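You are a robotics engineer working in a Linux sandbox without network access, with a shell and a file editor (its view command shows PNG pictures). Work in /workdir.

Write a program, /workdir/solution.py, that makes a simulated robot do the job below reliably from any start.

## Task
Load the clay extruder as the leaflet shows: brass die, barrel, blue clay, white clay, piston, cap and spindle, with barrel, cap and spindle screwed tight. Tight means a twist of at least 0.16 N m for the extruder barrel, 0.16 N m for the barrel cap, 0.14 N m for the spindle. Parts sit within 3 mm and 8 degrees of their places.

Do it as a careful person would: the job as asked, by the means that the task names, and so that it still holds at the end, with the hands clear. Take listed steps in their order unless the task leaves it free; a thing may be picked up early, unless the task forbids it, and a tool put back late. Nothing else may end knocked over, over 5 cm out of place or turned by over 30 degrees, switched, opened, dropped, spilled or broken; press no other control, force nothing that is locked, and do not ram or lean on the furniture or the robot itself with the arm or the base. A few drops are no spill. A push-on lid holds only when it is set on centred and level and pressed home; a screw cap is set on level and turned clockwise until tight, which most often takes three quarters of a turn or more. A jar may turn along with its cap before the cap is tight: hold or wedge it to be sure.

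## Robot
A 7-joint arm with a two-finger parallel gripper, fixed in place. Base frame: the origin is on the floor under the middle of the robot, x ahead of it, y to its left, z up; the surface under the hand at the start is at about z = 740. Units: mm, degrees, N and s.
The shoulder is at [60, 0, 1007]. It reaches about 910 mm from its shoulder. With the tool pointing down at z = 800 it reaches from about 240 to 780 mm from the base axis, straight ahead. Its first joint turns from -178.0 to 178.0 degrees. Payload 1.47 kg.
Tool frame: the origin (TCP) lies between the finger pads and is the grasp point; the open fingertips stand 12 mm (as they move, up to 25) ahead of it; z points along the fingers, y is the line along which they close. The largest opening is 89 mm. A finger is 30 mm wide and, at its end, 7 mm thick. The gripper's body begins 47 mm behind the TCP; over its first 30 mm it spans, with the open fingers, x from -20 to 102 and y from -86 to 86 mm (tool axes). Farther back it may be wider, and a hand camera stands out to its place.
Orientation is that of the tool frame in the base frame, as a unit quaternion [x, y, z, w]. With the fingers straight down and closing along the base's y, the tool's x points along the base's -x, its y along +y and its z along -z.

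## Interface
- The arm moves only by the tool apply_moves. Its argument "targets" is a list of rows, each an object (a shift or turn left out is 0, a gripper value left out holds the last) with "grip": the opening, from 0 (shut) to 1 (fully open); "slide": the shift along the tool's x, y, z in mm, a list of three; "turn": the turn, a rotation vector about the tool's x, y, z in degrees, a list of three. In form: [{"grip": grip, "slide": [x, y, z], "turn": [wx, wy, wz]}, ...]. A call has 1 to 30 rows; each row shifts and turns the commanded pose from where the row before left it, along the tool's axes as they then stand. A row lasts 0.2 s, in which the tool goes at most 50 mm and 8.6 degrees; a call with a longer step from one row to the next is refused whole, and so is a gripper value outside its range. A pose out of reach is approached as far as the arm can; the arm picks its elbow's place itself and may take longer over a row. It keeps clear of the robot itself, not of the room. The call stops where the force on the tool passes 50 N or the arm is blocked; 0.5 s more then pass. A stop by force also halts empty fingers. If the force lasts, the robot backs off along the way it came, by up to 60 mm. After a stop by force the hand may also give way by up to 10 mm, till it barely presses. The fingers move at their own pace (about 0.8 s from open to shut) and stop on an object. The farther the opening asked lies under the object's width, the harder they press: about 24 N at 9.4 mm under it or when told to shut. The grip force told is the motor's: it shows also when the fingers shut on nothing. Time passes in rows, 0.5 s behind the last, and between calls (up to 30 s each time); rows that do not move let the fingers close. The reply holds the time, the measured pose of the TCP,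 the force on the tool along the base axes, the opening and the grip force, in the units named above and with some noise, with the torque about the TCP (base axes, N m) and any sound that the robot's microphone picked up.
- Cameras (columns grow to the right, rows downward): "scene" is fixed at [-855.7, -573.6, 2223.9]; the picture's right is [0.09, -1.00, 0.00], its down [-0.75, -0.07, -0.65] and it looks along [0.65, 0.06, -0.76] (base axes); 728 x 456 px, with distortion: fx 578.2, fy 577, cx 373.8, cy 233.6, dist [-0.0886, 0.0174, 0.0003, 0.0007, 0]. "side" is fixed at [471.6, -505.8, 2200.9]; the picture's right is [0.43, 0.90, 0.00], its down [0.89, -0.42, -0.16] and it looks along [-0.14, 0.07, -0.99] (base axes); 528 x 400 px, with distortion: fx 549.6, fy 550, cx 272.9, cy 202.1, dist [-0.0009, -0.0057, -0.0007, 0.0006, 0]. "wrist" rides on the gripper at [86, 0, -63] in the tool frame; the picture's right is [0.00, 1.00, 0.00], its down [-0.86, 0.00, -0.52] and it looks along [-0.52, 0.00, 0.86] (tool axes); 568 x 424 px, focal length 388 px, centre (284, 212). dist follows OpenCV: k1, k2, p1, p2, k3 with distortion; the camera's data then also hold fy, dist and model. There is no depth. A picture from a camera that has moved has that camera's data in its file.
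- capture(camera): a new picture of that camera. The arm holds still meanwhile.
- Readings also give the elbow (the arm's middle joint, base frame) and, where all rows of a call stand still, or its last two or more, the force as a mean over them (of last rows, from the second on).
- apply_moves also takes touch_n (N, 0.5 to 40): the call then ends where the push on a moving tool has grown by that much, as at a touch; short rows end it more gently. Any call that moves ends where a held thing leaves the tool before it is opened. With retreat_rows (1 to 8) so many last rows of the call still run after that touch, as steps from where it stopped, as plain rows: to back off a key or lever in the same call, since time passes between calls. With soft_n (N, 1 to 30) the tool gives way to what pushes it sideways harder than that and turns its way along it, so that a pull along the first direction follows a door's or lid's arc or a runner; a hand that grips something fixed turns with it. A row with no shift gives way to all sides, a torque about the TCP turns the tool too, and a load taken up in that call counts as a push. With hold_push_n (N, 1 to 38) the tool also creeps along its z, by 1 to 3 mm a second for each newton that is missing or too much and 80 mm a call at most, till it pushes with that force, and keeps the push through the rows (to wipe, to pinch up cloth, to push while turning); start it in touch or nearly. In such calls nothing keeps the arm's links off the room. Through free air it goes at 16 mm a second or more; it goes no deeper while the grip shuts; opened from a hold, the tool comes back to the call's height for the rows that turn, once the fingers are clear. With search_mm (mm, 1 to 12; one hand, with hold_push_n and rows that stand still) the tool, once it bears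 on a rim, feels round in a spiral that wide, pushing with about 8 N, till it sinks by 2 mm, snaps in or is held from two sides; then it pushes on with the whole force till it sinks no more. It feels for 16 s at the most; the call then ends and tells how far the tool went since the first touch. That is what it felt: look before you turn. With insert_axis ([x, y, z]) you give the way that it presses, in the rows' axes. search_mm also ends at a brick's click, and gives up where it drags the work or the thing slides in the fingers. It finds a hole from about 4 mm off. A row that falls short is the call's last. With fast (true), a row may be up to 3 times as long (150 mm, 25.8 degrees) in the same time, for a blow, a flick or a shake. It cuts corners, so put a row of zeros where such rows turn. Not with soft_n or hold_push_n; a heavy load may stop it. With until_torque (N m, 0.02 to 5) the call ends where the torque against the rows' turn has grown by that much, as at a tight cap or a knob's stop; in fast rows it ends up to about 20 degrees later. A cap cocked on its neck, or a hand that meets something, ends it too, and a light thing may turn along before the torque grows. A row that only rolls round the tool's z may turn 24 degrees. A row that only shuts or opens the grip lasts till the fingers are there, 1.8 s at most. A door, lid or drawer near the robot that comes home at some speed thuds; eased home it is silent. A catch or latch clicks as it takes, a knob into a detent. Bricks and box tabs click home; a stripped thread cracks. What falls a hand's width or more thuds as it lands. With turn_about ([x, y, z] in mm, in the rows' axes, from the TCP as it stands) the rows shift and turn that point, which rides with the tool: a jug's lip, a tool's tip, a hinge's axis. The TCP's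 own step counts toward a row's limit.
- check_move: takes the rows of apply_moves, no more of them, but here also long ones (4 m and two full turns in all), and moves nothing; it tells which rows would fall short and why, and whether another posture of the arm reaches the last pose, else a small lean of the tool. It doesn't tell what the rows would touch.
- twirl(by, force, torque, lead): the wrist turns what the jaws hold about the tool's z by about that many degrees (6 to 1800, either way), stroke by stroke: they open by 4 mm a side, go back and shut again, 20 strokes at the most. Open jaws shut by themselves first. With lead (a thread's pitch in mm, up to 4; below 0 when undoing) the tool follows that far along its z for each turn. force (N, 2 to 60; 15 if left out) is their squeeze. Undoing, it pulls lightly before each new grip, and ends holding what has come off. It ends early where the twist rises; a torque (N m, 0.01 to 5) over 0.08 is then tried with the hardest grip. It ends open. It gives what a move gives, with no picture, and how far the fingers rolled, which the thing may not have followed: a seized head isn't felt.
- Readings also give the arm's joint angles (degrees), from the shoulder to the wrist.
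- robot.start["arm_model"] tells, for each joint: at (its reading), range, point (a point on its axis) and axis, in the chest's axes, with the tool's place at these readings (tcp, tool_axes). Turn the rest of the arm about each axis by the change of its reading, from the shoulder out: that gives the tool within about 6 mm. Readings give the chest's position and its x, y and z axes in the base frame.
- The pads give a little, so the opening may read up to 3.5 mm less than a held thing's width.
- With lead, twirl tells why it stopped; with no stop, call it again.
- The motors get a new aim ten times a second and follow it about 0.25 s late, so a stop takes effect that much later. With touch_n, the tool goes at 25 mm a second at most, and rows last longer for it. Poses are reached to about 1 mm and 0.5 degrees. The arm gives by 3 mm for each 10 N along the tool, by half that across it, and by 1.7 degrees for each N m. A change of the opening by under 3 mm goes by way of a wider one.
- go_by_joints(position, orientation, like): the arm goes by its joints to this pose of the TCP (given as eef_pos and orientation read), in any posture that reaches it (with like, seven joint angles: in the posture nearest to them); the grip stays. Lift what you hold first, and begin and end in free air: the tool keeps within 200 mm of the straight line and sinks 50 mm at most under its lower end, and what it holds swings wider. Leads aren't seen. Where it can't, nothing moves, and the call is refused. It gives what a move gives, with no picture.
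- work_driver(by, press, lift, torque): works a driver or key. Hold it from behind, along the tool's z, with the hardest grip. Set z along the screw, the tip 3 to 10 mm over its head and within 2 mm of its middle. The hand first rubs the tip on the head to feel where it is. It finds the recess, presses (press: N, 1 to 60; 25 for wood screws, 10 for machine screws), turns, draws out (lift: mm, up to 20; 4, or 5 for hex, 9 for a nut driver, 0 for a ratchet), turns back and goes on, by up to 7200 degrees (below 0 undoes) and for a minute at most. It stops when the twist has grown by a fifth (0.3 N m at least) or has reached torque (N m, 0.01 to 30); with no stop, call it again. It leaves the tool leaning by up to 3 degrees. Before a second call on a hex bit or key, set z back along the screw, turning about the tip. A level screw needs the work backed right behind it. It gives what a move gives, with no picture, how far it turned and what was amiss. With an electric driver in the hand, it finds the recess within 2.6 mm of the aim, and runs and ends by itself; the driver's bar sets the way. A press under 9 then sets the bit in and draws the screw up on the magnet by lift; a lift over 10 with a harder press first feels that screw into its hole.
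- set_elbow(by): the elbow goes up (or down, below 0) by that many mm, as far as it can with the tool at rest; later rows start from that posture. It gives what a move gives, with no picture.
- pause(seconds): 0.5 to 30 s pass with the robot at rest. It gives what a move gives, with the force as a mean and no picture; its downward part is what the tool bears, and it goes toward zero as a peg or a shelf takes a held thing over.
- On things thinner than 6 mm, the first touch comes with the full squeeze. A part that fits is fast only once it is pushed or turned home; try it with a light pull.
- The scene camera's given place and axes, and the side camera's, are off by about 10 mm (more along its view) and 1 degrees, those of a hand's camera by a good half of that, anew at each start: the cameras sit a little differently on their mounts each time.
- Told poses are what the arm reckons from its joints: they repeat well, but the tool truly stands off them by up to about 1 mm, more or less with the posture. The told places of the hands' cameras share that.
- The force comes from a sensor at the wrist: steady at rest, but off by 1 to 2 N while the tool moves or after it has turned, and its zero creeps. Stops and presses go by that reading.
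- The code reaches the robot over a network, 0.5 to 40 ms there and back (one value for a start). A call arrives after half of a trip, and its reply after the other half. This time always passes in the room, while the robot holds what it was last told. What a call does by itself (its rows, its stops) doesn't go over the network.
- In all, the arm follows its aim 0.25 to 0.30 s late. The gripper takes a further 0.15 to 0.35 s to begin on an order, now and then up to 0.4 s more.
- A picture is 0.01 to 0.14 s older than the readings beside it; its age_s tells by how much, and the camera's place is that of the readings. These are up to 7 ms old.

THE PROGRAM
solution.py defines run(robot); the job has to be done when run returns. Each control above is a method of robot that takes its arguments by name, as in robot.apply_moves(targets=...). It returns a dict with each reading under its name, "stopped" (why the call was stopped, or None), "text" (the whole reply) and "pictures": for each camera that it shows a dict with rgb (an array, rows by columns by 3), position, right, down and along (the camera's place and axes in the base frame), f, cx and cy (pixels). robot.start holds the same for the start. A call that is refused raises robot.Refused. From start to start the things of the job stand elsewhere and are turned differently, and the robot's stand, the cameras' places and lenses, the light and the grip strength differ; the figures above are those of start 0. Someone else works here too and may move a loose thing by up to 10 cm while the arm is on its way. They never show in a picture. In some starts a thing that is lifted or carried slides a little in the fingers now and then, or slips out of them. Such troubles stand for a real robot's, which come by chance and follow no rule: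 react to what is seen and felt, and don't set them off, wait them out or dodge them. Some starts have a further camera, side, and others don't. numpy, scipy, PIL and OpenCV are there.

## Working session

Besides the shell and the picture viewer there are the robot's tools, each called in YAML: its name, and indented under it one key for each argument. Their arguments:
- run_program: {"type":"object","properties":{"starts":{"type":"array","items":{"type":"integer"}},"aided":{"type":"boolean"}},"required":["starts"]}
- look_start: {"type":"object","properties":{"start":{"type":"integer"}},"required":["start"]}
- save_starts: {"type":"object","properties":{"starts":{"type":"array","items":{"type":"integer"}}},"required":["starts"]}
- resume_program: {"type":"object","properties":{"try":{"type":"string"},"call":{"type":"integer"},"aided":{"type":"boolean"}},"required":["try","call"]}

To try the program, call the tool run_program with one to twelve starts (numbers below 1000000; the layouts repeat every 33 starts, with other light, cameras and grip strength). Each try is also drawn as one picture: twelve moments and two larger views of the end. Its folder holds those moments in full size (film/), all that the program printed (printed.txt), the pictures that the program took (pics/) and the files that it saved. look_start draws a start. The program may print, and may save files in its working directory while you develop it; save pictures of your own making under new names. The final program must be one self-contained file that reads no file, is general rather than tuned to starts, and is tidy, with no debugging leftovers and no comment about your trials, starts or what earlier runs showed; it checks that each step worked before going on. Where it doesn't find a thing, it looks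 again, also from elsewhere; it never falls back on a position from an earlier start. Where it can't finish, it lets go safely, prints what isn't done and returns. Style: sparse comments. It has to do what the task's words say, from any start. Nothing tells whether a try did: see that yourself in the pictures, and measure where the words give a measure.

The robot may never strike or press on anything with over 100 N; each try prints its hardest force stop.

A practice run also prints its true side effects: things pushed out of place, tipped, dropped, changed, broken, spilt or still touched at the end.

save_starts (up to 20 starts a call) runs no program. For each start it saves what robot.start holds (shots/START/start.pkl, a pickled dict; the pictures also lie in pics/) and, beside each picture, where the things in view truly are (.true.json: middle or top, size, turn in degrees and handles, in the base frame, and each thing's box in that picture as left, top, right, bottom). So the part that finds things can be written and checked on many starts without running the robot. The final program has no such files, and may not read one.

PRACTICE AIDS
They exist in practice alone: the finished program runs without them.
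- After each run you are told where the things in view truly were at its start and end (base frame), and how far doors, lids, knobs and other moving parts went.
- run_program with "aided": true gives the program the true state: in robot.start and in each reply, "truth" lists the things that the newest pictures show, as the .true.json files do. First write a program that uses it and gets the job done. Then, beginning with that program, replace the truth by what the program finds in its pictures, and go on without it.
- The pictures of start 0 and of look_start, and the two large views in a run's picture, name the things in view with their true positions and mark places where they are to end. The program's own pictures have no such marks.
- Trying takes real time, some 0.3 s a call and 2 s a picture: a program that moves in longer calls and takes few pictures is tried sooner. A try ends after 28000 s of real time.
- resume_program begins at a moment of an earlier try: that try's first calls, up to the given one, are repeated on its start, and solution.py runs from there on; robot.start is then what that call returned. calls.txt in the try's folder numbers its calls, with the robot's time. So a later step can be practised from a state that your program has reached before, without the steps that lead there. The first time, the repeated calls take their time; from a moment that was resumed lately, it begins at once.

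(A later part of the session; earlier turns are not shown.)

```bash
cd /workdir && cat src/c_find.py
```

```text
class Frame:
    """A place on the table with a heading."""

    def __init__(self, origin, yaw):
        self.origin, self.yaw = level(origin, TABLE), yaw
        self.axes = np.column_stack([heading(yaw), heading(yaw + 90), UP])

    def world(self, local):
        return self.origin + np.asarray(local, float) @ self.axes.T

    def local(self, points):
        return (points - self.origin) @ self.axes


def fit_wires(views, wires, spacing, origin, yaws, shifts, blur):
    """The frame, among those yaws and shifts, in which the polylines lie best on edges."""
    points, tangents = [], []
    for wire in wires:
        for a, b in zip(np.array(wire[:-1], float), np.array(wire[1:], float)):
            count = int(np.ceil(np.linalg.norm(b - a) / spacing))
            points += [a + (b - a) * (i + 0.5) / count for i in range(count)]
            tangents += [unit(b - a)] * count
    best = (-1.0, None)
    for yaw in yaws:
        frame = Frame(origin, yaw)
        moves = shifts @ frame.axes.T[:2]
        hits, seen = np.sum([v.match(frame.world(points), tangents @ frame.axes.T, moves, blur) for v in views], 0)
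        scores = hits / (seen + len(points))
        if scores.max() > best[0]:
            best = (float(scores.max()), Frame(origin + moves[scores.argmax()], yaw))
    return best


def span(middle, half, step):
    return middle + lattice(half, step, 1)[:, 0]


def along_x(offsets):
    return np.column_stack([offsets, np.zeros(len(offsets))])


def find_stand(views, boss):
    """The stand's frame: origin under the boss, x towards its foot plate."""
    wires = [[(31, -32, 8), (31, -59, 8), (84, -59, 8), (84, 59, 8), (31, 59, 8), (31, 32, 8)],
             [(0, -31.5, 60), (45.5, -31.5, 60), (45.5, 31.5, 60), (0, 31.5, 60)]]
    return fit_wires(views, wires, 4, boss, np.arange(0, 360, 1.5), np.zeros((1, 2)), 2.0)[1]


def find_table(views, stand):
    """The table's frame, on its near edge with x towards the wall, and its depth."""
    edge = [[(0, -450, 0), (0, 450, 0)]]
    _, near = fit_wires(views, edge, 15, stand.origin, span(stand.yaw, 8, 0.5), along_x(np.arange(-330, -90, 2)), 2.0)
    _, far = fit_wires(views, edge, 8, stand.origin, [near.yaw], along_x(np.arange(230, 480, 2)), 2.0)
    return near, float(near.local(far.origin)[0])


def find_easel(views, table, depth):
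    """The frame of the leaflet's easel, on its lower edge with x towards its back."""
    board = [[(0, -210, 3), (0, 210, 3), (152, 210, 264), (152, -210, 264), (0, -210, 3)]]
    shifts = np.array([(x, y) for x in np.arange(-190, 120, 8) for y in np.arange(-560, 561, 8)])
    start = table.world([depth - 220, 0, 0])
    _, frame = fit_wires(views, board, 40, start, span(table.yaw, 30, 3), shifts, 4.0)
    score, frame = fit_wires(views, board, 10, frame.origin, span(frame.yaw, 3, 0.5), lattice(10, 2), 2.0)
    return frame if score > 0.2 else None


def find_rack(views, die):
    """The frame of the rack in one of whose four holes the die sits."""
    top = [[(-105, -26, 36), (105, -26, 36), (105, 26, 36), (-105, 26, 36), (-105, -26, 36)]]
    return fit_wires(views, top, 5, die, np.arange(0, 180, 1.5), HOLES[:, :2], 2.0)[1]


@dataclass(eq=False)
class Part:
    """A part to be loaded. Heights on it run along its axis from its foot, the end that goes in first."""
    name: str
    shape: Shape
    width: float       # between the fingers
    hold: float        # the fingers reach down to this height on it
    waist: float       # the height at which it is taken when it lies
    face: tuple        # height and radius of the disc that shows its colour
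    tone: tuple        # that colour, relative to the table's
    spread: tuple
    mouth: float       # height over the table of the rim that it enters
    entry: float       # how far it goes in without turning
    seat: float        # height over the table of its foot when loaded
    rests: list        # slope of its axis and height of its foot when it is loose, the usual way first
    pitch: float = 0
    torque: float = 0
    foot: np.ndarray = None
    axis: np.ndarray = None

    def point(self, height):
        return self.foot + height * self.axis

    def lies(self):
        return abs(self.axis[2]) < 0.7

    def slope(self):
        return np.degrees(np.arcsin(self.axis[2]))

    def likeness(self, tone, shaded=False):
        spread = np.multiply(self.spread, (2.5, 1.2, 1.2) if shaded else 1)
        return 1 / (1 + (((tone - self.tone) / spread) ** 2).sum(-1) / 5) ** 2


def make_parts():
    """The parts in the leaflet's order."""
    die = Shape([(0, 14, 9.3), (13.8, 24, 17.9)], bevel=0.6, taper=0.016)
    barrel = Shape([(0, 26, 25.2), (26, 104.4, 20.8)], [(103.5, 17.3)], 0.2)
    slug = Shape([(0, 27, 15.7)], bevel=0.6)
    piston = Shape([(0, 22, 16)], [(5.2, 16), (16.8, 16)], 0.65)
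    cap = Shape([(0, 21.4, 26), (21.4, 29.4, 11.3)], [(23.6, 24.2), (29.4, 6.5), (0, 21)], 0.1)
    spindle = Shape([(0, 69.5, 4.7), (69.5, 88.1, 22.4, 3.15)], [(RING - 1.7, 5.1), (RING + 1.7, 5.1)], 0.35, 60)
    return [
        Part('brass die', die, 36, 15.7, 19, (23.6, 17.5), (-0.1, -0.55, 0.75), (0.5, 0.25, 0.3), 74, 14, 60,
             [(90, 22), (90, 0), (-90, 24), (35, 6.5), (0, 18), (-90, 60), (35, 42.5)]),
        Part('barrel', barrel, 41, 68, 62, (104, 17.3), (-0.7, 0.06, -0.12), (0.45, 0.12, 0.18), 74, 5, 60,
             [(90, 0), (-3, 26.5), (-90, 104.4)], 3, 0.25),
        Part('blue clay', slug, 31, 10, 16, (26.4, 15.1), (-0.3, 0.12, -0.66), (0.45, 0.15, 0.18), 165, 81, 84,
             [(90, 0), (0, 15.7)]),
        Part('white clay', slug, 31, 10, 16, (26.4, 15.1), (0.28, 0.05, -0.15), (0.22, 0.1, 0.1), 165, 54, 111,
             [(90, 0), (0, 15.7)]),
        Part('piston', piston, 32, 10, 13, (21.4, 15.4), (0, -0.53, 0.75), (0.4, 0.22, 0.25), 165, 27, 138,
             [(90, 0), (0, 16)]),
        Part('cap', cap, 52, 4, 13, (21.4, 26), (-0.75, 0.07, -0.3), (0.4, 0.12, 0.2), 165, 5, 151,
             [(90, 0), (-90, 29.4), (0, 26)], 3, 0.25),
        Part('spindle', spindle, 51, 68, 78, (78, 22.8), (-0.5, 0.8, 0.3), (0.5, 0.28, 0.22), 181, 4, 161,
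             [(0, 23), (15, 4.6)], 4, 0.22),
    ]


def colour_map(part, views, grid, bare, z, shaded):
    """How well discs at height z have the part's colour in the better of the views."""
    layers = [np.full(grid.xy.shape[:2], -1.0)]
    for view in views:
        table, seen = grid.lay(view, TABLE)
        if (seen & bare).sum() * grid.pitch ** 2 > 3000:
            table[~(seen & bare)] = np.median(table[seen & bare], 0)
            table = cv2.medianBlur(table.astype(np.uint8), int(110 / grid.pitch) * 2 + 1).astype(np.float32)
            image, seen = grid.lay(view, z)
            layers.append(np.where(seen, grid.mean(part.likeness(tones(image) - tones(table), shaded), 0, 12), -1))
    layers = np.sort(layers, axis=0)[::-1]
    return np.take_along_axis(layers, (layers >= 0).sum(0)[None] // 3, 0)[0]


def pierced(views, centre):
    """From 0 to 1, how clearly a level face shows a dark hole in its middle."""
    def lightness(view, radius):
        return np.log(view.sample(view.pixel(circle(centre, radius, 16))).sum(-1) + 24)

    contrast = np.median([np.median(lightness(view, 9)) - lightness(view, 1.5).mean() for view in views])
    return float(np.clip(contrast / 0.3 - 0.3, 0, 1))


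def nearest_views(views, point, count=4):
    views = [v for v in views if v.shows(v.pixel(circle(point, 15, 6))).all()]
    return sorted(views, key=lambda v: np.linalg.norm(v.place - point))[:count]


def fit_lying(part, views, waist, yaws, slope, reach=10):
    """The best pose at that slope of a part whose waist is near that point."""
    def pose(yaw):
        axis = np.cos(np.radians(slope)) * heading(yaw) + np.sin(np.radians(slope)) * UP
        return waist - part.waist * axis, axis

    for reach, blur, step in ((reach, 2.0, 2.5), (2.4, 0.7, 0.8), (0.6, 0.7, 0.3)):
        shifts = np.pad(lattice(reach, step), ((0, 0), (0, 1)))
        best, yaw = max(((part.shape.score(views, *pose(a), shifts, blur), a) for a in yaws), key=lambda t: t[0].max())
        waist, yaws = waist + shifts[best.argmax()], span(yaw, 3 * step / 1.25, step / 1.25)
    return *pose(yaw), float(best.max())


def spot(part, views, grid, bare, free, slope, rest):
    """Places for a part that rests in one way, as (score, foot, axis)."""
    lying, sine = abs(slope) < 60, np.sin(np.radians(slope))
    low, _, radius, _ = max(part.shape.tubes, key=lambda tube: tube[2])
    height, radius = (part.waist, 0) if lying else part.face if slope > 0 else (low, radius)
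    z = TABLE + rest + height * sine
    colour = colour_map(part, views, grid, bare, z + 8 * lying, (slope, rest) != part.rests[0])
    promise = colour * (free & (colour > 0.1))
    if not lying and promise.any():
        rim = circle(level((0, 0), z), radius, 20)
        shifts = np.pad(grid.xy[promise > 0], ((0, 0), (0, 1)))
        hits, seen = np.sum([v.match(rim, unit(np.cross(UP, rim)), shifts, 2.0) for v in views], 0)
        promise[promise > 0] = np.minimum(promise[promise > 0], 0.5) * hits / (seen + len(rim))
    found = []
    for xy, value in grid.peaks(promise, 6 if lying else 4):
        near = nearest_views(views, level(xy, z))
        if value <= 0 or not near:
            continue
        if lying:
            foot, axis, edges = fit_lying(part, near, level(xy, z), np.arange(0, 360, 8), slope, 30 if part.name == 'barrel' else 10)
        else:
            axis, (foot, edges) = sine * UP, part.shape.locate(near, level(xy, TABLE + rest), sine * UP, 6)
        if not lying and part.name in ('brass die', 'piston', 'white clay'):
            hole = pierced(near, foot + (part.face[0] * axis if slope > 0 else 0))
            edges *= hole if part.name == 'brass die' else 1 - hole
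        there = np.linalg.norm(grid.xy - (foot + height * axis)[:2], axis=-1).argmin()
        found.append((edges * min(1.0, colour.flat[there] / 0.5), foot, axis))
    return found
```

```bash
cd /workdir && cat src/d_arm.py src/e_room.py
```

```text
SHORT = 'the arm falls short'


class Trouble(Exception):
    """A step did not go as planned."""


def sweep(p0, e0, p1, e1, step=45.0, swing=False):
    """Poses from one place and set of angles to another, straight or swinging round the shoulder."""
    turn = wrap(azimuth(p1) - azimuth(p0))
    r0, r1 = (np.linalg.norm((p - SHOULDER)[:2]) for p in (p0, p1))
    length = np.linalg.norm([np.radians(turn) * max(r0, r1), r1 - r0, p1[2] - p0[2]] if swing else p1 - p0)
    count = max(1, int(np.ceil(max(length / step, np.abs(e1 - e0).sum() / 8.0))))
    poses = []
    for t in np.arange(1, count + 1) / count:
        p = p0 + t * (p1 - p0)
        if swing:
            p = level(SHOULDER + (r0 + t * (r1 - r0)) * heading(azimuth(p0) + t * turn), p[2])
        poses.append((p, attitude(*(e0 + t * (e1 - e0)))))
    return poses


def unwound(p, R):
    """The angles of R, with the yaw counted so that the last joint stays in its range."""
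    e = angles(R)
    e[0] = azimuth(p) + wrap(e[0] - azimuth(p))
    return e


class Arm:
    def __init__(self, robot):
        self.robot = robot
        self.read(robot.start)

    def read(self, reply, aim=None):
        """Takes the readings. Rows count from the commanded pose, which is estimated from the aim and the readings."""
        self.reply = reply
        self.p = np.array(reply['eef_pos'], float)
        self.R = Rot.from_quat(reply['orientation']).as_matrix()
        self.gap = reply['finger_gap']
        self.aim = self.p, self.R
        if aim and not reply['stopped'] and np.linalg.norm(self.p - aim[0]) < 3:
            lag = Rot.from_matrix(self.R @ aim[1].T).as_rotvec()
            self.aim = aim[0] + 0.3 * (self.p - aim[0]), Rot.from_rotvec(0.3 * lag).as_matrix() @ aim[1]
        dbg_reply(self, reply)  #D
        return reply['stopped']

    def angles(self):
        e = angles(self.R)
        near = azimuth(self.p) - self.reply['joint angles'][6]
        e[0] = near + wrap(e[0] - near)
        return e

    def follow(self, poses, opening=None, **options):
        """Goes through the poses; returns why the arm stopped, or None."""
        for i in range(0, len(poses), 30):
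            rows, (p, R) = [], self.aim
            for q, S in poses[i:i + 30]:
                turn = Rot.from_matrix(R.T @ S).as_rotvec(degrees=True)
                rows.append({'slide': (R.T @ (q - p)).tolist(), 'turn': turn.tolist()})
                if opening is not None:
                    rows[-1]['grip'] = min(opening / OPEN, 1.0)
                p, R = q, S
            stopped = self.read(self.robot.apply_moves(targets=rows, **options), (p, R))
            if stopped:
                return stopped
            if np.linalg.norm(self.p - p) > (4 if 'out of reach' in self.reply['text'] else 12) or np.trace(self.R.T @ R) < 2.99:
                return SHORT
        return None

    def shift(self, p, R=None, step=45.0, **options):
        """A straight move with at most a small turn."""
        e0 = self.angles()
        e1 = e0 if R is None else e0 + wrap(angles(R) - e0)
        return self.follow(sweep(self.p, e0, np.asarray(p, float), e1, step), **options)

    def settle(self, p, R):
        for _ in range(2):
            if np.linalg.norm((self.p - p)[:2]) > 0.7:
                self.shift(p, R)

    def carry(self, poses, opening=None):
        """Follows a long way, keeping the elbow on top."""
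        for chunk in np.array_split(np.arange(len(poses)), len(poses) // 8 + 1):
            stopped = self.follow([poses[i] for i in chunk], opening) or self.raise_elbow()
            if stopped:
                return stopped
        return None

    def raise_elbow(self, slack=0.13):
        if abs(np.sin(np.radians(self.reply['joint angles'][1:3])).prod()) > slack:
            return self.read(self.robot.set_elbow(by=150), self.aim)
        return None

    def twisted(self):
        return abs(self.reply['joint angles'][2])

    def untwist(self):
        """Draws the hand in by the joints, so that the first joint points the way of the arm."""
        direction = float(azimuth(self.p))
        p, quat = level(SHOULDER + 370 * heading(direction), self.p[2]), Rot.from_matrix(attitude(direction)).as_quat()
        self.raise_elbow(0.05)
        with suppress(self.robot.Refused):
            self.read(self.robot.go_by_joints(position=p.tolist(), orientation=quat.tolist(),
                                              like=[direction, -20, 0, 114, 0, 86, 0]))

    def grip(self, opening):
        self.read(self.robot.apply_moves(targets=[{'grip': min(opening / OPEN, 1.0)}]), self.aim)

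    def picture(self):
        reply = self.robot.capture(camera='wrist')
        dbg_picture(self, reply)  #D
        return reply['pictures']['wrist']


def fingertip(gap):
    """How far the fingertips stand ahead of the TCP."""
    return float(np.interp(gap, [0, 18, 36, 44, 53, 71, OPEN], [24.6, 25.5, 24.6, 23.7, 22.4, 18.4, 12.3]))


def hand_points(gap):
    """Points on the fingers, the gripper's body, the camera and the wrist, in the tool frame."""
    def block(xs, ys, zs):
        return np.stack(np.meshgrid(xs, ys, zs), -1).reshape(-1, 3)

    blocks = []
    for back, thick in ((0, 7), (10, 9), (22, 12), (36, 15), (46, 27), (56, 40)):
        ys = np.outer([-1, 1], gap / 2 + np.array([0, thick] if back < 30 else [thick])).ravel()
        blocks.append(block(np.linspace(-15, 15, 5 if back < 30 else 3), ys, [fingertip(gap) - back]))
    blocks.append(block([-25, 0, 25], np.linspace(-46, 46, 5), [-46, -62]))
    blocks.append(block([-14, 14], np.array([-1, 1]) * (gap / 3 + 59), [-47, -62, -77]))
    blocks.append(block([45, 75, 103], np.linspace(-48, 48, 5), [-46, -75, -105]))
    blocks.append(block([-57], [-20, 0, 20], [-74, -98, -122]))
    blocks.append(block([-14, 14], [-72, 72], [-98, -122, -150]))
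    blocks += [circle(np.array([0, 0, z]), 50, 14) for z in (-74, -98, -122, -150)]
    blocks += [circle(np.array([0, 0, z]), 52, 10) for z in (-185, -220, -255, -290)]
    return np.vstack(blocks)


def posture(p, R):
    """For many poses with the elbow up: spare reach, joints 6 and 7, and points along the forearm."""
    z = R[..., 2]
    flange = p - 247 * z
    forearm = unit(flange - SHOULDER - 300 * UP)
    for _ in range(6):
        offset = square_to(forearm, z)
        wrist = flange - 76 * offset
        distance = np.linalg.norm(wrist - SHOULDER, axis=-1, keepdims=True)
        out = (wrist - SHOULDER) / distance
        up = square_to(UP, out)
        along = np.minimum((297.7 ** 2 - 351.2 ** 2 + distance ** 2) / (2 * distance), 297)
        elbow = SHOULDER + along * out + np.sqrt(np.maximum(297.7 ** 2 - along ** 2, 0)) * up
        link = unit(wrist - elbow)
        forearm = 0.975 * link - 0.221 * square_to(up, link)
    sixth = np.degrees(np.arccos(np.clip(dot(forearm, z), -1, 1)))
    seventh = np.degrees(np.arctan2(dot(np.cross(offset, R[..., 0]), z), dot(offset, R[..., 0])))
    spare = np.minimum(643 - distance[..., 0], distance[..., 0] - 230)
    return spare, sixth, seventh, np.stack([wrist - k * forearm for k in (-20, 40, 100, 170)], -2)


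def outside(*excesses):
    """Distance from a body, given how far a point exceeds each of its bounds."""
    return np.sqrt(sum(np.maximum(e, 0) ** 2 for e in excesses)) + np.minimum(np.maximum.reduce(excesses), 0)


def box_gap(points, frame, low, high):
    q = frame.local(points)
    return outside(*np.moveaxis(np.maximum(low - q, q - high), -1, 0))


def tube_gap(points, foot, axis, low, high, radius):
    q = points - foot
    h = q @ axis
    return outside(np.maximum(low - h, h - high), np.sqrt(np.abs(np.einsum('...i,...i', q, q) - h * h)) - radius)


class Room:
    """What the arm has to keep clear of."""

    def __init__(self, stand, table, depth, parts):
        self.stand, self.table, self.depth, self.parts = stand, table, depth, parts
        self.easel = self.rack = None
        self.other_dies = []

    def fixed_gaps(self, points):
        gaps = [self.depth - 8 - self.table.local(points)[..., 0],
                box_gap(points, self.stand, (31, -59, 0), (84, 59, 8)),
                box_gap(points, self.stand, (0, -32, 0), (46, 32, 60)),
                tube_gap(points, self.stand.origin, UP, 44, 60, 32),
                tube_gap(points, self.stand.origin, UP, 60, BOSS_TOP, 19)]
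        if self.easel:
            x, y, z = np.moveaxis(self.easel.local(points), -1, 0)
            gaps.append(outside(np.maximum(0.503 * z - 0.864 * x, x - 195), np.abs(y) - 210, z - 265) - 5)
        return gaps

    def gaps(self, points, skip=()):
        """The distance of the points from each obstacle, the table first."""
        gaps = [points[..., 2] - TABLE] + self.fixed_gaps(points)
        if self.rack:
            gaps.append(box_gap(points, self.rack, (-105, -26, 0), (105, 26, 36)))
            gaps += [tube_gap(points, die, UP, 36, 46, 18) for die in self.other_dies]
        for part in self.parts:
            if part.foot is not None and part not in skip:
                gaps.append(np.min([tube_gap(points, part.foot, part.axis, low, high, r + lobe)
                                    for low, high, r, lobe in part.shape.tubes], 0))
        return np.array(gaps)

    def judge(self, poses, tool_points, skip=()):
        """For each pose: its least gap to each obstacle, how far it is from the arm's limits, and joint 7."""
        p, R = (np.array(x) for x in zip(*poses))
        spare, sixth, seventh, forearm = posture(p, R)
        points = p[:, None] + np.einsum('nij,kj->nki', R, tool_points)
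        gaps = np.minimum(self.gaps(points, skip).min(-1), self.gaps(forearm, skip).min(-1) - 55)
        ease = np.min([spare, 2 * (sixth - 15), 2 * (155 - sixth), 2 * (165 - np.abs(seventh))], 0)
        return gaps.T, ease, seventh

    def route(self, arm, p, R, tool_points, skip=()):
        """The shortest way to a pose, by way of two raised points, that keeps clear of everything, or None."""
        e0, e1 = arm.angles(), unwound(p, R)
        hang = max(-(tool_points @ S[2]).min() for S in (arm.R, R))
        lowest = max(TABLE + 125 + hang, min(arm.p[2], p[2]))
        ways = []
        for rise in (0, 40, 80, 130, 180, 240, 300):
            for radius in (900, 660, 560, 470, 400):
                a, b = (level(SHOULDER + min(radius, np.linalg.norm((q - SHOULDER)[:2])) * heading(azimuth(q)),
                              max(q[2], lowest + rise)) for q in (arm.p, p))
                length = np.linalg.norm(a - arm.p) + np.linalg.norm(b - p)
                ways += [(length + abs(turn), a, b, e1 + [turn, 0, 0]) for turn in (0, 360, -360)]
        ends, end_ease, _ = self.judge([(arm.p, arm.R), (p, R)], tool_points, skip)
        best = (-np.inf, None)
        for _, a, b, e in sorted(ways, key=lambda way: way[0]):
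            if abs(e[0] - e0[0]) > 420:
                continue
            legs = [(arm.p, e0, a, e0, False), (a, e0, b, e, True), (b, e, p, e, False)]
            legs = [leg for leg in legs if leg[4] or np.linalg.norm(leg[2] - leg[0]) > 0.5]
            fine = [pose for *leg, swing in legs for pose in sweep(*leg, 20, swing)]
            gaps, ease, seventh = self.judge(fine, tool_points, skip)
            if ease.min() < min(0, end_ease.min()) - 2 or np.abs(np.diff(seventh, prepend=seventh[0])).max() > 60:
                continue
            margin = (gaps - np.minimum(35, ends.min(0) - 2)).min()
            if margin > best[0] and gaps.min() > min(3, ends.min() - 2):
                best = (margin, [pose for *leg, swing in legs for pose in sweep(*leg, 45, swing)])
            if best[0] >= 0:
                break
        return best[1]

    def best(self, options, tool_points, skip=()):
        """Yields those of the options (cost, poses to be passed, ...) that are in reach and clear, cheapest first."""
        options, rated = sorted(options, key=lambda option: option[0]), []
        while options or rated:
            if rated and (not options or rated[0][0] < options[0][0] + 1):
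                yield rated.pop(0)
                continue
            batch, options = options[:36], options[36:]
            gaps, ease, _ = self.judge([pose for option in batch for pose in option[1]], tool_points, skip)
            gaps, ease = gaps.reshape(len(batch), -1, gaps.shape[-1]).min(1), ease.reshape(len(batch), -1).min(1)
            risk = 3 * np.exp(-np.maximum(gaps, 0) / 6).sum(1) + 2 * np.exp(-np.maximum(ease, 0) / 20)
            rated += [(cost + risk[i], *rest) for i, (cost, *rest) in enumerate(batch) if gaps[i].min() > 0.5 and ease[i] > 0]
            rated.sort(key=lambda option: option[0])
```

```bash
cd /workdir && sed -n 1,360p src/f_job.py
```

```text
class Hold:
    """How a part sits in the fingers: its axis passes a point of the tool frame at a height on the part.

    Tilting the tool by `tilt` sets the part upright. A lobe of the spindle's knob is `roll` off the closing line.
    """

    def __init__(self, part, tilt, height, point, width=None, roll=0.0):
        self.part, self.tilt, self.height, self.width, self.roll = part, wrap(tilt), height, width or part.width, roll
        self.point = np.array(point, float)
        self.axis = np.array([np.sin(np.radians(tilt)), 0, -np.cos(np.radians(tilt))])
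        self.across = np.cross(self.axis, SIDE)
        self.foot = self.point - height * self.axis
        self.tips = np.cos(np.radians(roll)) * SIDE + np.sin(np.radians(roll)) * self.across

    def moved(self, shift, turn=0, roll=0):
        return Hold(self.part, self.tilt + turn, self.height, self.point + shift, self.width, self.roll + roll)

    def protrusion(self):
        """How far the foot stands out beyond the fingers."""
        return min((np.array([x, 0, fingertip(self.width)]) - self.foot) @ self.axis for x in (-15, 15))

    def fit_to_insert(self):
        part = self.part
        if part.name == 'spindle':
            return self.width == part.width and -85 < self.tilt < 0
        return not part.lies() and abs(self.tilt) < 45 and self.protrusion() > part.hold - (9 if part.pitch else 2.5)

    def part_points(self):
        plane = np.array([self.across, SIDE])
        return np.vstack([self.foot + h * self.axis + circle(0, r + lobe, 8)[:, :2] @ plane
                          for h, r, lobe in self.part.shape.rings])

    def points(self):
        return np.vstack([self.part_points(), hand_points(self.width)])


def standing_grasps(part):
    """Holds on a part that stands on either end, each with its cost and the attitudes that give it."""
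    upright = part.axis[2] > 0
    for tilt in (0, 8, -8, 16, -16, 24, -24, 32, -32, 40, 50, 60) if upright else (60, -30):
        x = -np.clip(tilt / 3, -10, 10)
        rise = 5 * np.cos(np.radians(tilt)) + (15 - abs(x)) * abs(np.sin(np.radians(tilt)))
        height = part.hold + rise if upright else min(part.waist, part.shape.length - 3 - rise)
        hold = Hold(part, tilt if upright else tilt + 180, height, (x, 0, fingertip(part.width) - 5))
        yield hold, abs(tilt) / 10, [attitude(azimuth(part.foot) + turn, tilt) for turn in range(-170, 171, 10)]


def lying_grasps(part):
    """The same for a lying part. The spindle may be taken by its knob or by its rod."""
    def grasp(side, tilt, lean, height, width, x, back):
        yaw = bearing(part.axis) + 90 - 90 * side
        R = Rot.from_rotvec(side * lean * part.axis, degrees=True).as_matrix() @ attitude(yaw, tilt)
        axis = R.T @ part.axis
        hold = Hold(part, np.degrees(np.arctan2(axis[0], -axis[2])), height, (x, 0, fingertip(width) - back), width)
        return hold.moved(0, 0, np.degrees(np.arcsin(R @ hold.across @ heading(yaw - 90)))), R

    ways = []
    for side in (-1, 1):
        if part.name == 'spindle':
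            ways += [(abs(tilt - 45) / 30 + abs(lean) / 10, side, tilt, lean, part.waist, part.width, 0, 8 if lean else 12)
                     for tilt in (45, 30, 15, 0, -15, -30, 60) for lean in (0, 12, -12, 22, -22)]
            ways += [(cost + abs(lean) / 20 + abs(tilt) / 40, side, tilt, lean, height, 10, 0, 8 if abs(lean) > 30 else 10)
                     for cost, height in ((3, 48), (5, 30)) for tilt in (0, 15, -15, 30, -30, 50)
                     for lean in (0, 15, -15, 30, -30, 42, -42, 52, -52)]
        else:
            ways += [(abs(lean) / 10 + (0 if side * tilt < -25 else 8), side, tilt, lean, part.waist, part.width, -tilt / 8, 6)
                     for tilt in (60, 40, 20, 0, -30) for lean in (0, 10, -10, 20, -20)]
    for cost, *way in ways:
        hold, R = grasp(*way)
        yield hold, cost, [R]


def fit_spindle(view, p, R, hold, turns, rolls):
    """The hold on the spindle that the view shows, within those turns and rolls of the given one, and its score.

    The red ring gives a line of sight; its distance and the spindle's angles are fitted to the edges.
    """
    line = hold.foot + np.arange(-25, 52, 0.2)[:, None, None] * hold.axis + np.arange(-2.5, 3)[:, None] * SIDE
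    uv = view.pixel(p + line @ R.T)
    red = np.median(tones(view.sample(uv))[..., 1], 1) * view.shows(uv).all(1)
    sight = line[25 + np.convolve(red, np.repeat([-0.5, 0, 1, 0, -0.5], [15, 3, 15, 3, 15]), 'valid').argmax()].mean(0)
    ray = unit(sight - R.T @ (view.place - p))

    def pose(turn, roll, far=0, off=0, aside=0, skew=0):
        turned = hold.moved(0, turn, roll)
        axis = unit(turned.axis + np.radians(skew) * SIDE)
        ring = sight + 5 * square_to(ray, axis) + far * ray + off * np.cross(ray, SIDE) + aside * SIDE
        return ring - RING * axis, axis, turned

    def score(x, blur, distances=np.zeros(1)):
        foot, axis, turned = pose(*x)
        edges = hold.part.shape.score([view], p + R @ foot, R @ axis, np.outer(distances, R @ ray), blur, R @ turned.tips)
        return edges - 0.0005 * abs(x[0]) - 0.003 * abs(x[1])

    distances, starts, fits = np.arange(-30, 30, 0.7), [], []
    scores = np.array([[score((turn, roll), 2.0, distances) for roll in rolls] for turn in turns])
    for i, j, k in zip(*np.unravel_index(np.argsort(-scores.ravel())[:900], scores.shape)):
        x = np.array([turns[i], rolls[j], distances[k], 0, 0, 0])
        if len(starts) < 4 and all(np.abs(x - other)[[0, 2]].max() > 2.5 for other in starts):
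            starts.append(x)
    for x in starts:
        for blur in (2.0, 1.0):
            simplex = np.vstack([x, x + np.diag([0.5, 1.5, 0.5, 0.3, 0.4, 0.4]) * blur])
            fit = minimize(lambda y: 0.002 * y[5] ** 2 - score(y, blur)[0], x, method='Nelder-Mead',
                           options={'initial_simplex': simplex, 'xatol': 0.07, 'fatol': 1e-3})
            x = fit.x
        fits.append(fit)
    best = min(fits, key=lambda fit: fit.fun)
    foot, axis, turned = pose(*best.x)
    return turned.moved(foot - SIDE * (foot + hold.height * axis)[1] - turned.foot), -best.fun


class Job:
    def __init__(self, robot):
        self.robot, self.arm = robot, Arm(robot)
        self.mount = np.zeros(6)
        self.parts = make_parts()
        self.die, self.barrel, self.spindle = self.parts[0], self.parts[1], self.parts[-1]
        self.loaded, self.failed = [], []
        self.hold = self.grasped = self.room = self.boss = None
        self.bias = np.zeros(3)

    # Moving

    def must(self, stopped):
        if stopped:
            raise Trouble(stopped)

    def soar(self, p, R):
        """A move high over everything on the table."""
        stopped = self.arm.carry(sweep(self.arm.p, self.arm.angles(), p, unwound(p, R), swing=True))
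        self.must(stopped != SHORT and stopped)

    def route(self, p, R, opening=None):
        points = self.hold.points() if self.hold else hand_points(max(self.arm.gap, opening or 0))
        return self.room.route(self.arm, p, R, points, [self.hold.part] if self.hold else [])

    def go_home(self):
        """Takes the hand up and in, and sets the elbow right if it has wandered."""
        arm = self.arm
        way = self.route(level(SHOULDER + 470 * heading(azimuth(arm.p)), TABLE + 370), attitude(azimuth(arm.p)))
        stopped = arm.carry(way) if way else 'there is no way up'
        if stopped != SHORT or arm.p[2] < TABLE + 330:
            self.must(stopped)
        if stopped or arm.twisted() > 25:
            arm.untwist()

    def travel(self, p, R, opening=None):
        """Goes to a pose if there is a clear way and the arm gets there."""
        if self.arm.twisted() > (100 if self.hold else 70):
            self.go_home()
        for _ in range(2):
            way = self.route(p, R, opening)
            if not way:
                return False
            stopped = self.arm.carry(way, opening)
            if stopped != SHORT:
                self.failed += [R] if stopped and not self.hold else []
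                self.must(stopped)
                return True
            self.go_home()
        return False

    def go_to_first(self, options, failure, opening=None):
        """Goes to the first pose of the first option (cost, poses, ...) that can be reached, and returns the option."""
        for option in islice(options, 8):
            if self.travel(*option[1][0], opening):
                return option
        raise Trouble(failure)

    def over(self, height):
        return level(self.boss, TABLE + height)

    # Looking

    def look(self):
        return View(self.arm.picture(), self.mount, np.inf if self.hold else self.arm.gap)

    def look_down(self, direction, radius, height, tilt=31):
        R = attitude(direction, tilt)
        p = level(SHOULDER + radius * heading(direction), TABLE + height) - R @ CAMERA
        if self.room:
            self.travel(p, R, OPEN)
        else:
            self.soar(p, R)
        return self.look()

    def look_at(self, point, distance, tilts, yaw=None):
        """A picture with the point in its middle, from the best pose that is clear."""
        yaw = azimuth(point) if yaw is None else yaw
        options = []
        for i, tilt in enumerate(tilts):
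            for turn in range(-165, 166, 15):
                R = attitude(yaw + turn, tilt)
                options.append((i + abs(turn) / 40, [(point - R @ (CAMERA + distance * GAZE), R)]))
        self.go_to_first(self.room.best(options, hand_points(OPEN)), 'there is no place to look from', OPEN)
        return self.look()

    def survey(self):
        direction, radius = azimuth(self.boss), np.linalg.norm((self.boss - SHOULDER)[:2])
        step = np.degrees(185 / radius)
        return ([self.look_down(direction + k * step, np.clip(radius - 20, 470, 600), 470) for k in (2, 1, 0, -1, -2)]
                + [self.look_down(direction + k * step, np.clip(radius + 70, 560, 660), 490, 47)
                   for k in (-2.1, -1.3, -0.4, 0.4, 1.3, 2.1)])

    def find_boss(self):
        self.must(self.arm.shift(level(self.arm.p, max(self.arm.p[2], TABLE + 360)), opening=OPEN))
        start = azimuth(self.arm.p)
        for radius in (540, 620, 460):
            for turn in (0, -30, 30, 60, -60, -90, 90):
                view = self.look_down(np.clip(start + turn, -160, 160), radius, 490)
                self.boss, score = spot_boss(view)
                if score > 0.6:
                    return view
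        raise Trouble('the stand is not to be seen')

    def prepare(self):
        """Finds the stand, calibrates the camera on its boss, and maps the table."""
        views = [self.find_boss()]
        direction = azimuth(self.boss)
        for turn, tilt, aside in ((-140, 10, 40), (-70, 31, -50), (70, 31, 50), (140, 10, -40)):
            R = attitude(direction + turn, tilt)
            p, gaze = self.boss + aside * R[:, 1] - R @ CAMERA, R @ GAZE
            self.soar(p + gaze * (TABLE + 325 - p[2]) / gaze[2], R)
            views.append(self.look())
        self.boss, sights = calibrate(views, self.mount, self.boss)
        if sights < 3:
            raise Trouble('the camera could not be calibrated')
        stand = find_stand(views, self.boss)
        views += self.survey()
        table, depth = find_table(views[5:], stand)
        self.room = Room(stand, table, depth, self.parts)
        self.room.easel = find_easel(views[5:], table, depth)
        self.find_all(views)
        dbg_room(self)  #D
        views = views[:5] + [self.look_at(self.boss, 170, tilts, direction + turn) for turn, tilts in
                             ((130, [-12, 0]), (70, [31]), (0, [-12, 0]), (-70, [31]), (-130, [-12, 0]))]
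        self.boss, _ = calibrate(views, self.mount, self.boss)
        log('calibrated', self.mount, self.boss)  #D

    def find(self, part, views, rests, around=None, reach=260, barren=()):
        """Sets where the part is, if the views show it on the table in one of the ways to rest."""
        room = self.room
        grid = (Grid(room.table.world([room.depth / 2 - 20, 0, 0]), (room.depth / 2 + 20, 620), 3.5, room.table.yaw)
                if around is None else Grid(around, max(reach, 120), 2.5))
        low = np.dstack([grid.xy, np.full(grid.xy.shape[:2], TABLE + 25)])
        gaps = room.gaps(low, [part])[1:]
        free = gaps.min(0) > 5 if part is not self.die else np.min(room.fixed_gaps(low), 0) > 5
        for place in (self.boss, *barren):
            free &= np.linalg.norm(grid.xy - place[:2], axis=-1) > 25
        if around is not None:
            free &= np.linalg.norm(grid.xy - around[:2], axis=-1) < reach
        bare = (gaps.min(0) > 10) & (room.table.local(low)[..., 0] > 0)
        found = sorted((f for rest in rests for f in spot(part, views, grid, bare, free, *rest)), key=lambda f: -f[0])
        log('find', part.name, [(round(float(s), 2), int(np.degrees(np.arccos(a[2]))), (f + a * part.shape.length / 2).round(1)) for s, f, a in found[:4]])  #D
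        if not found or found[0][0] < 0.18:
            return False
        _, part.foot, part.axis = found[0]
        if part.lies() and len(part.shape.tubes) == 1 and part.axis @ (part.foot - SHOULDER) > 0:
            part.foot, part.axis = part.point(part.shape.length), -part.axis
        waist = part.point(part.waist)
        near = nearest_views(views, waist)
        if part is self.spindle and box_gap(level(waist, TABLE + 4), room.stand, (31, -59, 0), (84, 59, 8)) < 0:
            part.foot, part.axis, _ = fit_lying(part, near, waist + 8 * UP, span(bearing(part.axis), 8, 4), part.slope())
        if part is self.die and part.axis[2] > 0.9 and part.foot[2] > TABLE + 10:
            if room.rack is None or np.linalg.norm((room.rack.world(HOLES) - part.foot)[:, :2], axis=1).min() > 5:
                room.rack = find_rack(near, part.foot)
            room.other_dies = [hole for hole in room.rack.world(HOLES) if np.linalg.norm((hole - part.foot)[:2]) > 25]
        dbg_part(part)  #D
        return True

    def confirm(self, part):
        """Measures the part's place from close by; False if it is not there."""
        view = self.look()
        if part.lies():
            foot, axis, edges = fit_lying(part, [view], part.point(part.waist), span(bearing(part.axis), 6, 3), part.slope())
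        else:
            axis, (foot, edges) = part.axis, part.shape.locate([view], part.foot, part.axis, 8)
        log('confirm', part.name, '%.2f' % edges, foot - part.foot)  #D
        if edges > 0.2:
            part.foot, part.axis = foot, axis
        dbg_part(part)  #D
        return edges > 0.2

    def find_all(self, views, but=None):
        loose = [self.parts[i] for i in (0, 2, 4, 3, 5, 1, 6) if self.parts[i] not in self.loaded + [but]]
        for part in loose:
            part.foot = None
        for part in loose:
            self.find(part, views, part.rests[:1])

    def see_mounted(self, part, turn=0):
        """Looks for the part upright on the extruder, and sets its place if it is there."""
        sunk = part.entry > part.shape.length
        top = self.over(max(part.mouth, part.seat + part.face[0]))
        view = self.look_at(top, 175, [31] if sunk else [0, 15], azimuth(top) + turn)
        if sunk:
            face = Shape([(part.face[0] - 0.1, part.face[0], part.face[1])])
            fits = [face.locate([view], self.over(part.seat), UP, 2)]
        else:
            start, directions = self.over((part.seat + part.mouth) / 2), np.array([0.15 * view.axes[:, 0], UP])
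            fits = [part.shape.locate([view], start, UP, 16, directions, heading(lobe))
                    for lobe in range(0, 60, 10 if part is self.spindle else 60)]
            if part.pitch and part is not self.spindle:
                fits.append(part.shape.locate([view], self.over(part.mouth), UP, 15))
        foot, edges = max(fits, key=lambda fit: fit[1])
        rings = circle(foot + part.face[0] * UP, 0.65 * part.face[1]), circle(self.over(0), 130)
        colour, table = (np.median(tones(view.sample(view.pixel(ring))), 0) for ring in rings)
        log('mounted', part.name, foot - self.over(part.seat), 'edges %.2f like %.2f' % (edges, part.likeness(colour - table, True)))  #D
        if edges < (0.12 if part is self.spindle else 0.2) or part.likeness(colour - table, True) < 0.24:
            return False
        part.foot, part.axis = foot, UP
        return True

    def look_round(self, point, distance, tilts):
        return [self.look_at(point, distance, tilts, azimuth(point) + turn) for turn in (-115, 0, 115)]

    def search(self, part, near):
        """Looks for a part round a place, then all over the table, and at each likely spot from close by."""
        part.foot = None
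        if near is not None and np.linalg.norm((near - self.boss)[:2]) < 75 and self.see_mounted(part):
            return
        for around in ([] if near is None else [level(near, TABLE + 20)]) + [None]:
            if around is None:
                views = self.survey()
                self.find_all(views, part)
            else:
                views = self.look_round(around, 380, [18, 31, 45])
            barren = []
            while len(barren) < 3 and self.find(part, views, part.rests, around, barren=barren):
                barren.append(part.point(part.waist))
                if self.find(part, self.look_round(barren[-1], 210, [0, 15, 31, 45]), part.rests, barren[-1], 40):
                    return
                part.foot = None
        raise Trouble('it is not to be seen')

    # Picking up and putting down

    def insertions(self, hold):
        """The poses from which a held part can be put in, best first."""
        options = []
        for turn in range(-170, 171, 10):
            R = attitude(azimuth(self.boss) + turn, hold.tilt)
            rim = self.over(hold.part.mouth) - R @ hold.foot
            low = rim + (-hold.part.entry if hold.part.pitch else 12) * UP
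            high = rim + (55 if hold.part is self.barrel else 40) * UP
            options.append((abs(turn) / 200, [(high, R), (low, R), (low - 60 * R[:, 2], R)]))
        return self.room.best(options, hand_points(hold.width + 16), [hold.part])

    def grasps(self, part):
        """The grasps that are clear, best first, as (cost, poses, hold, opening)."""
        groups, after = {}, {}
        for hold, cost, attitudes in (lying_grasps if part.lies() else standing_grasps)(part):
            if any(z < -43 and x > -35 for x, _, z in hold.part_points()):
                continue
            key = round(hold.tilt), hold.fit_to_insert()
            if key not in after:
                insertion = next(self.insertions(hold), None) if key[1] else None
```

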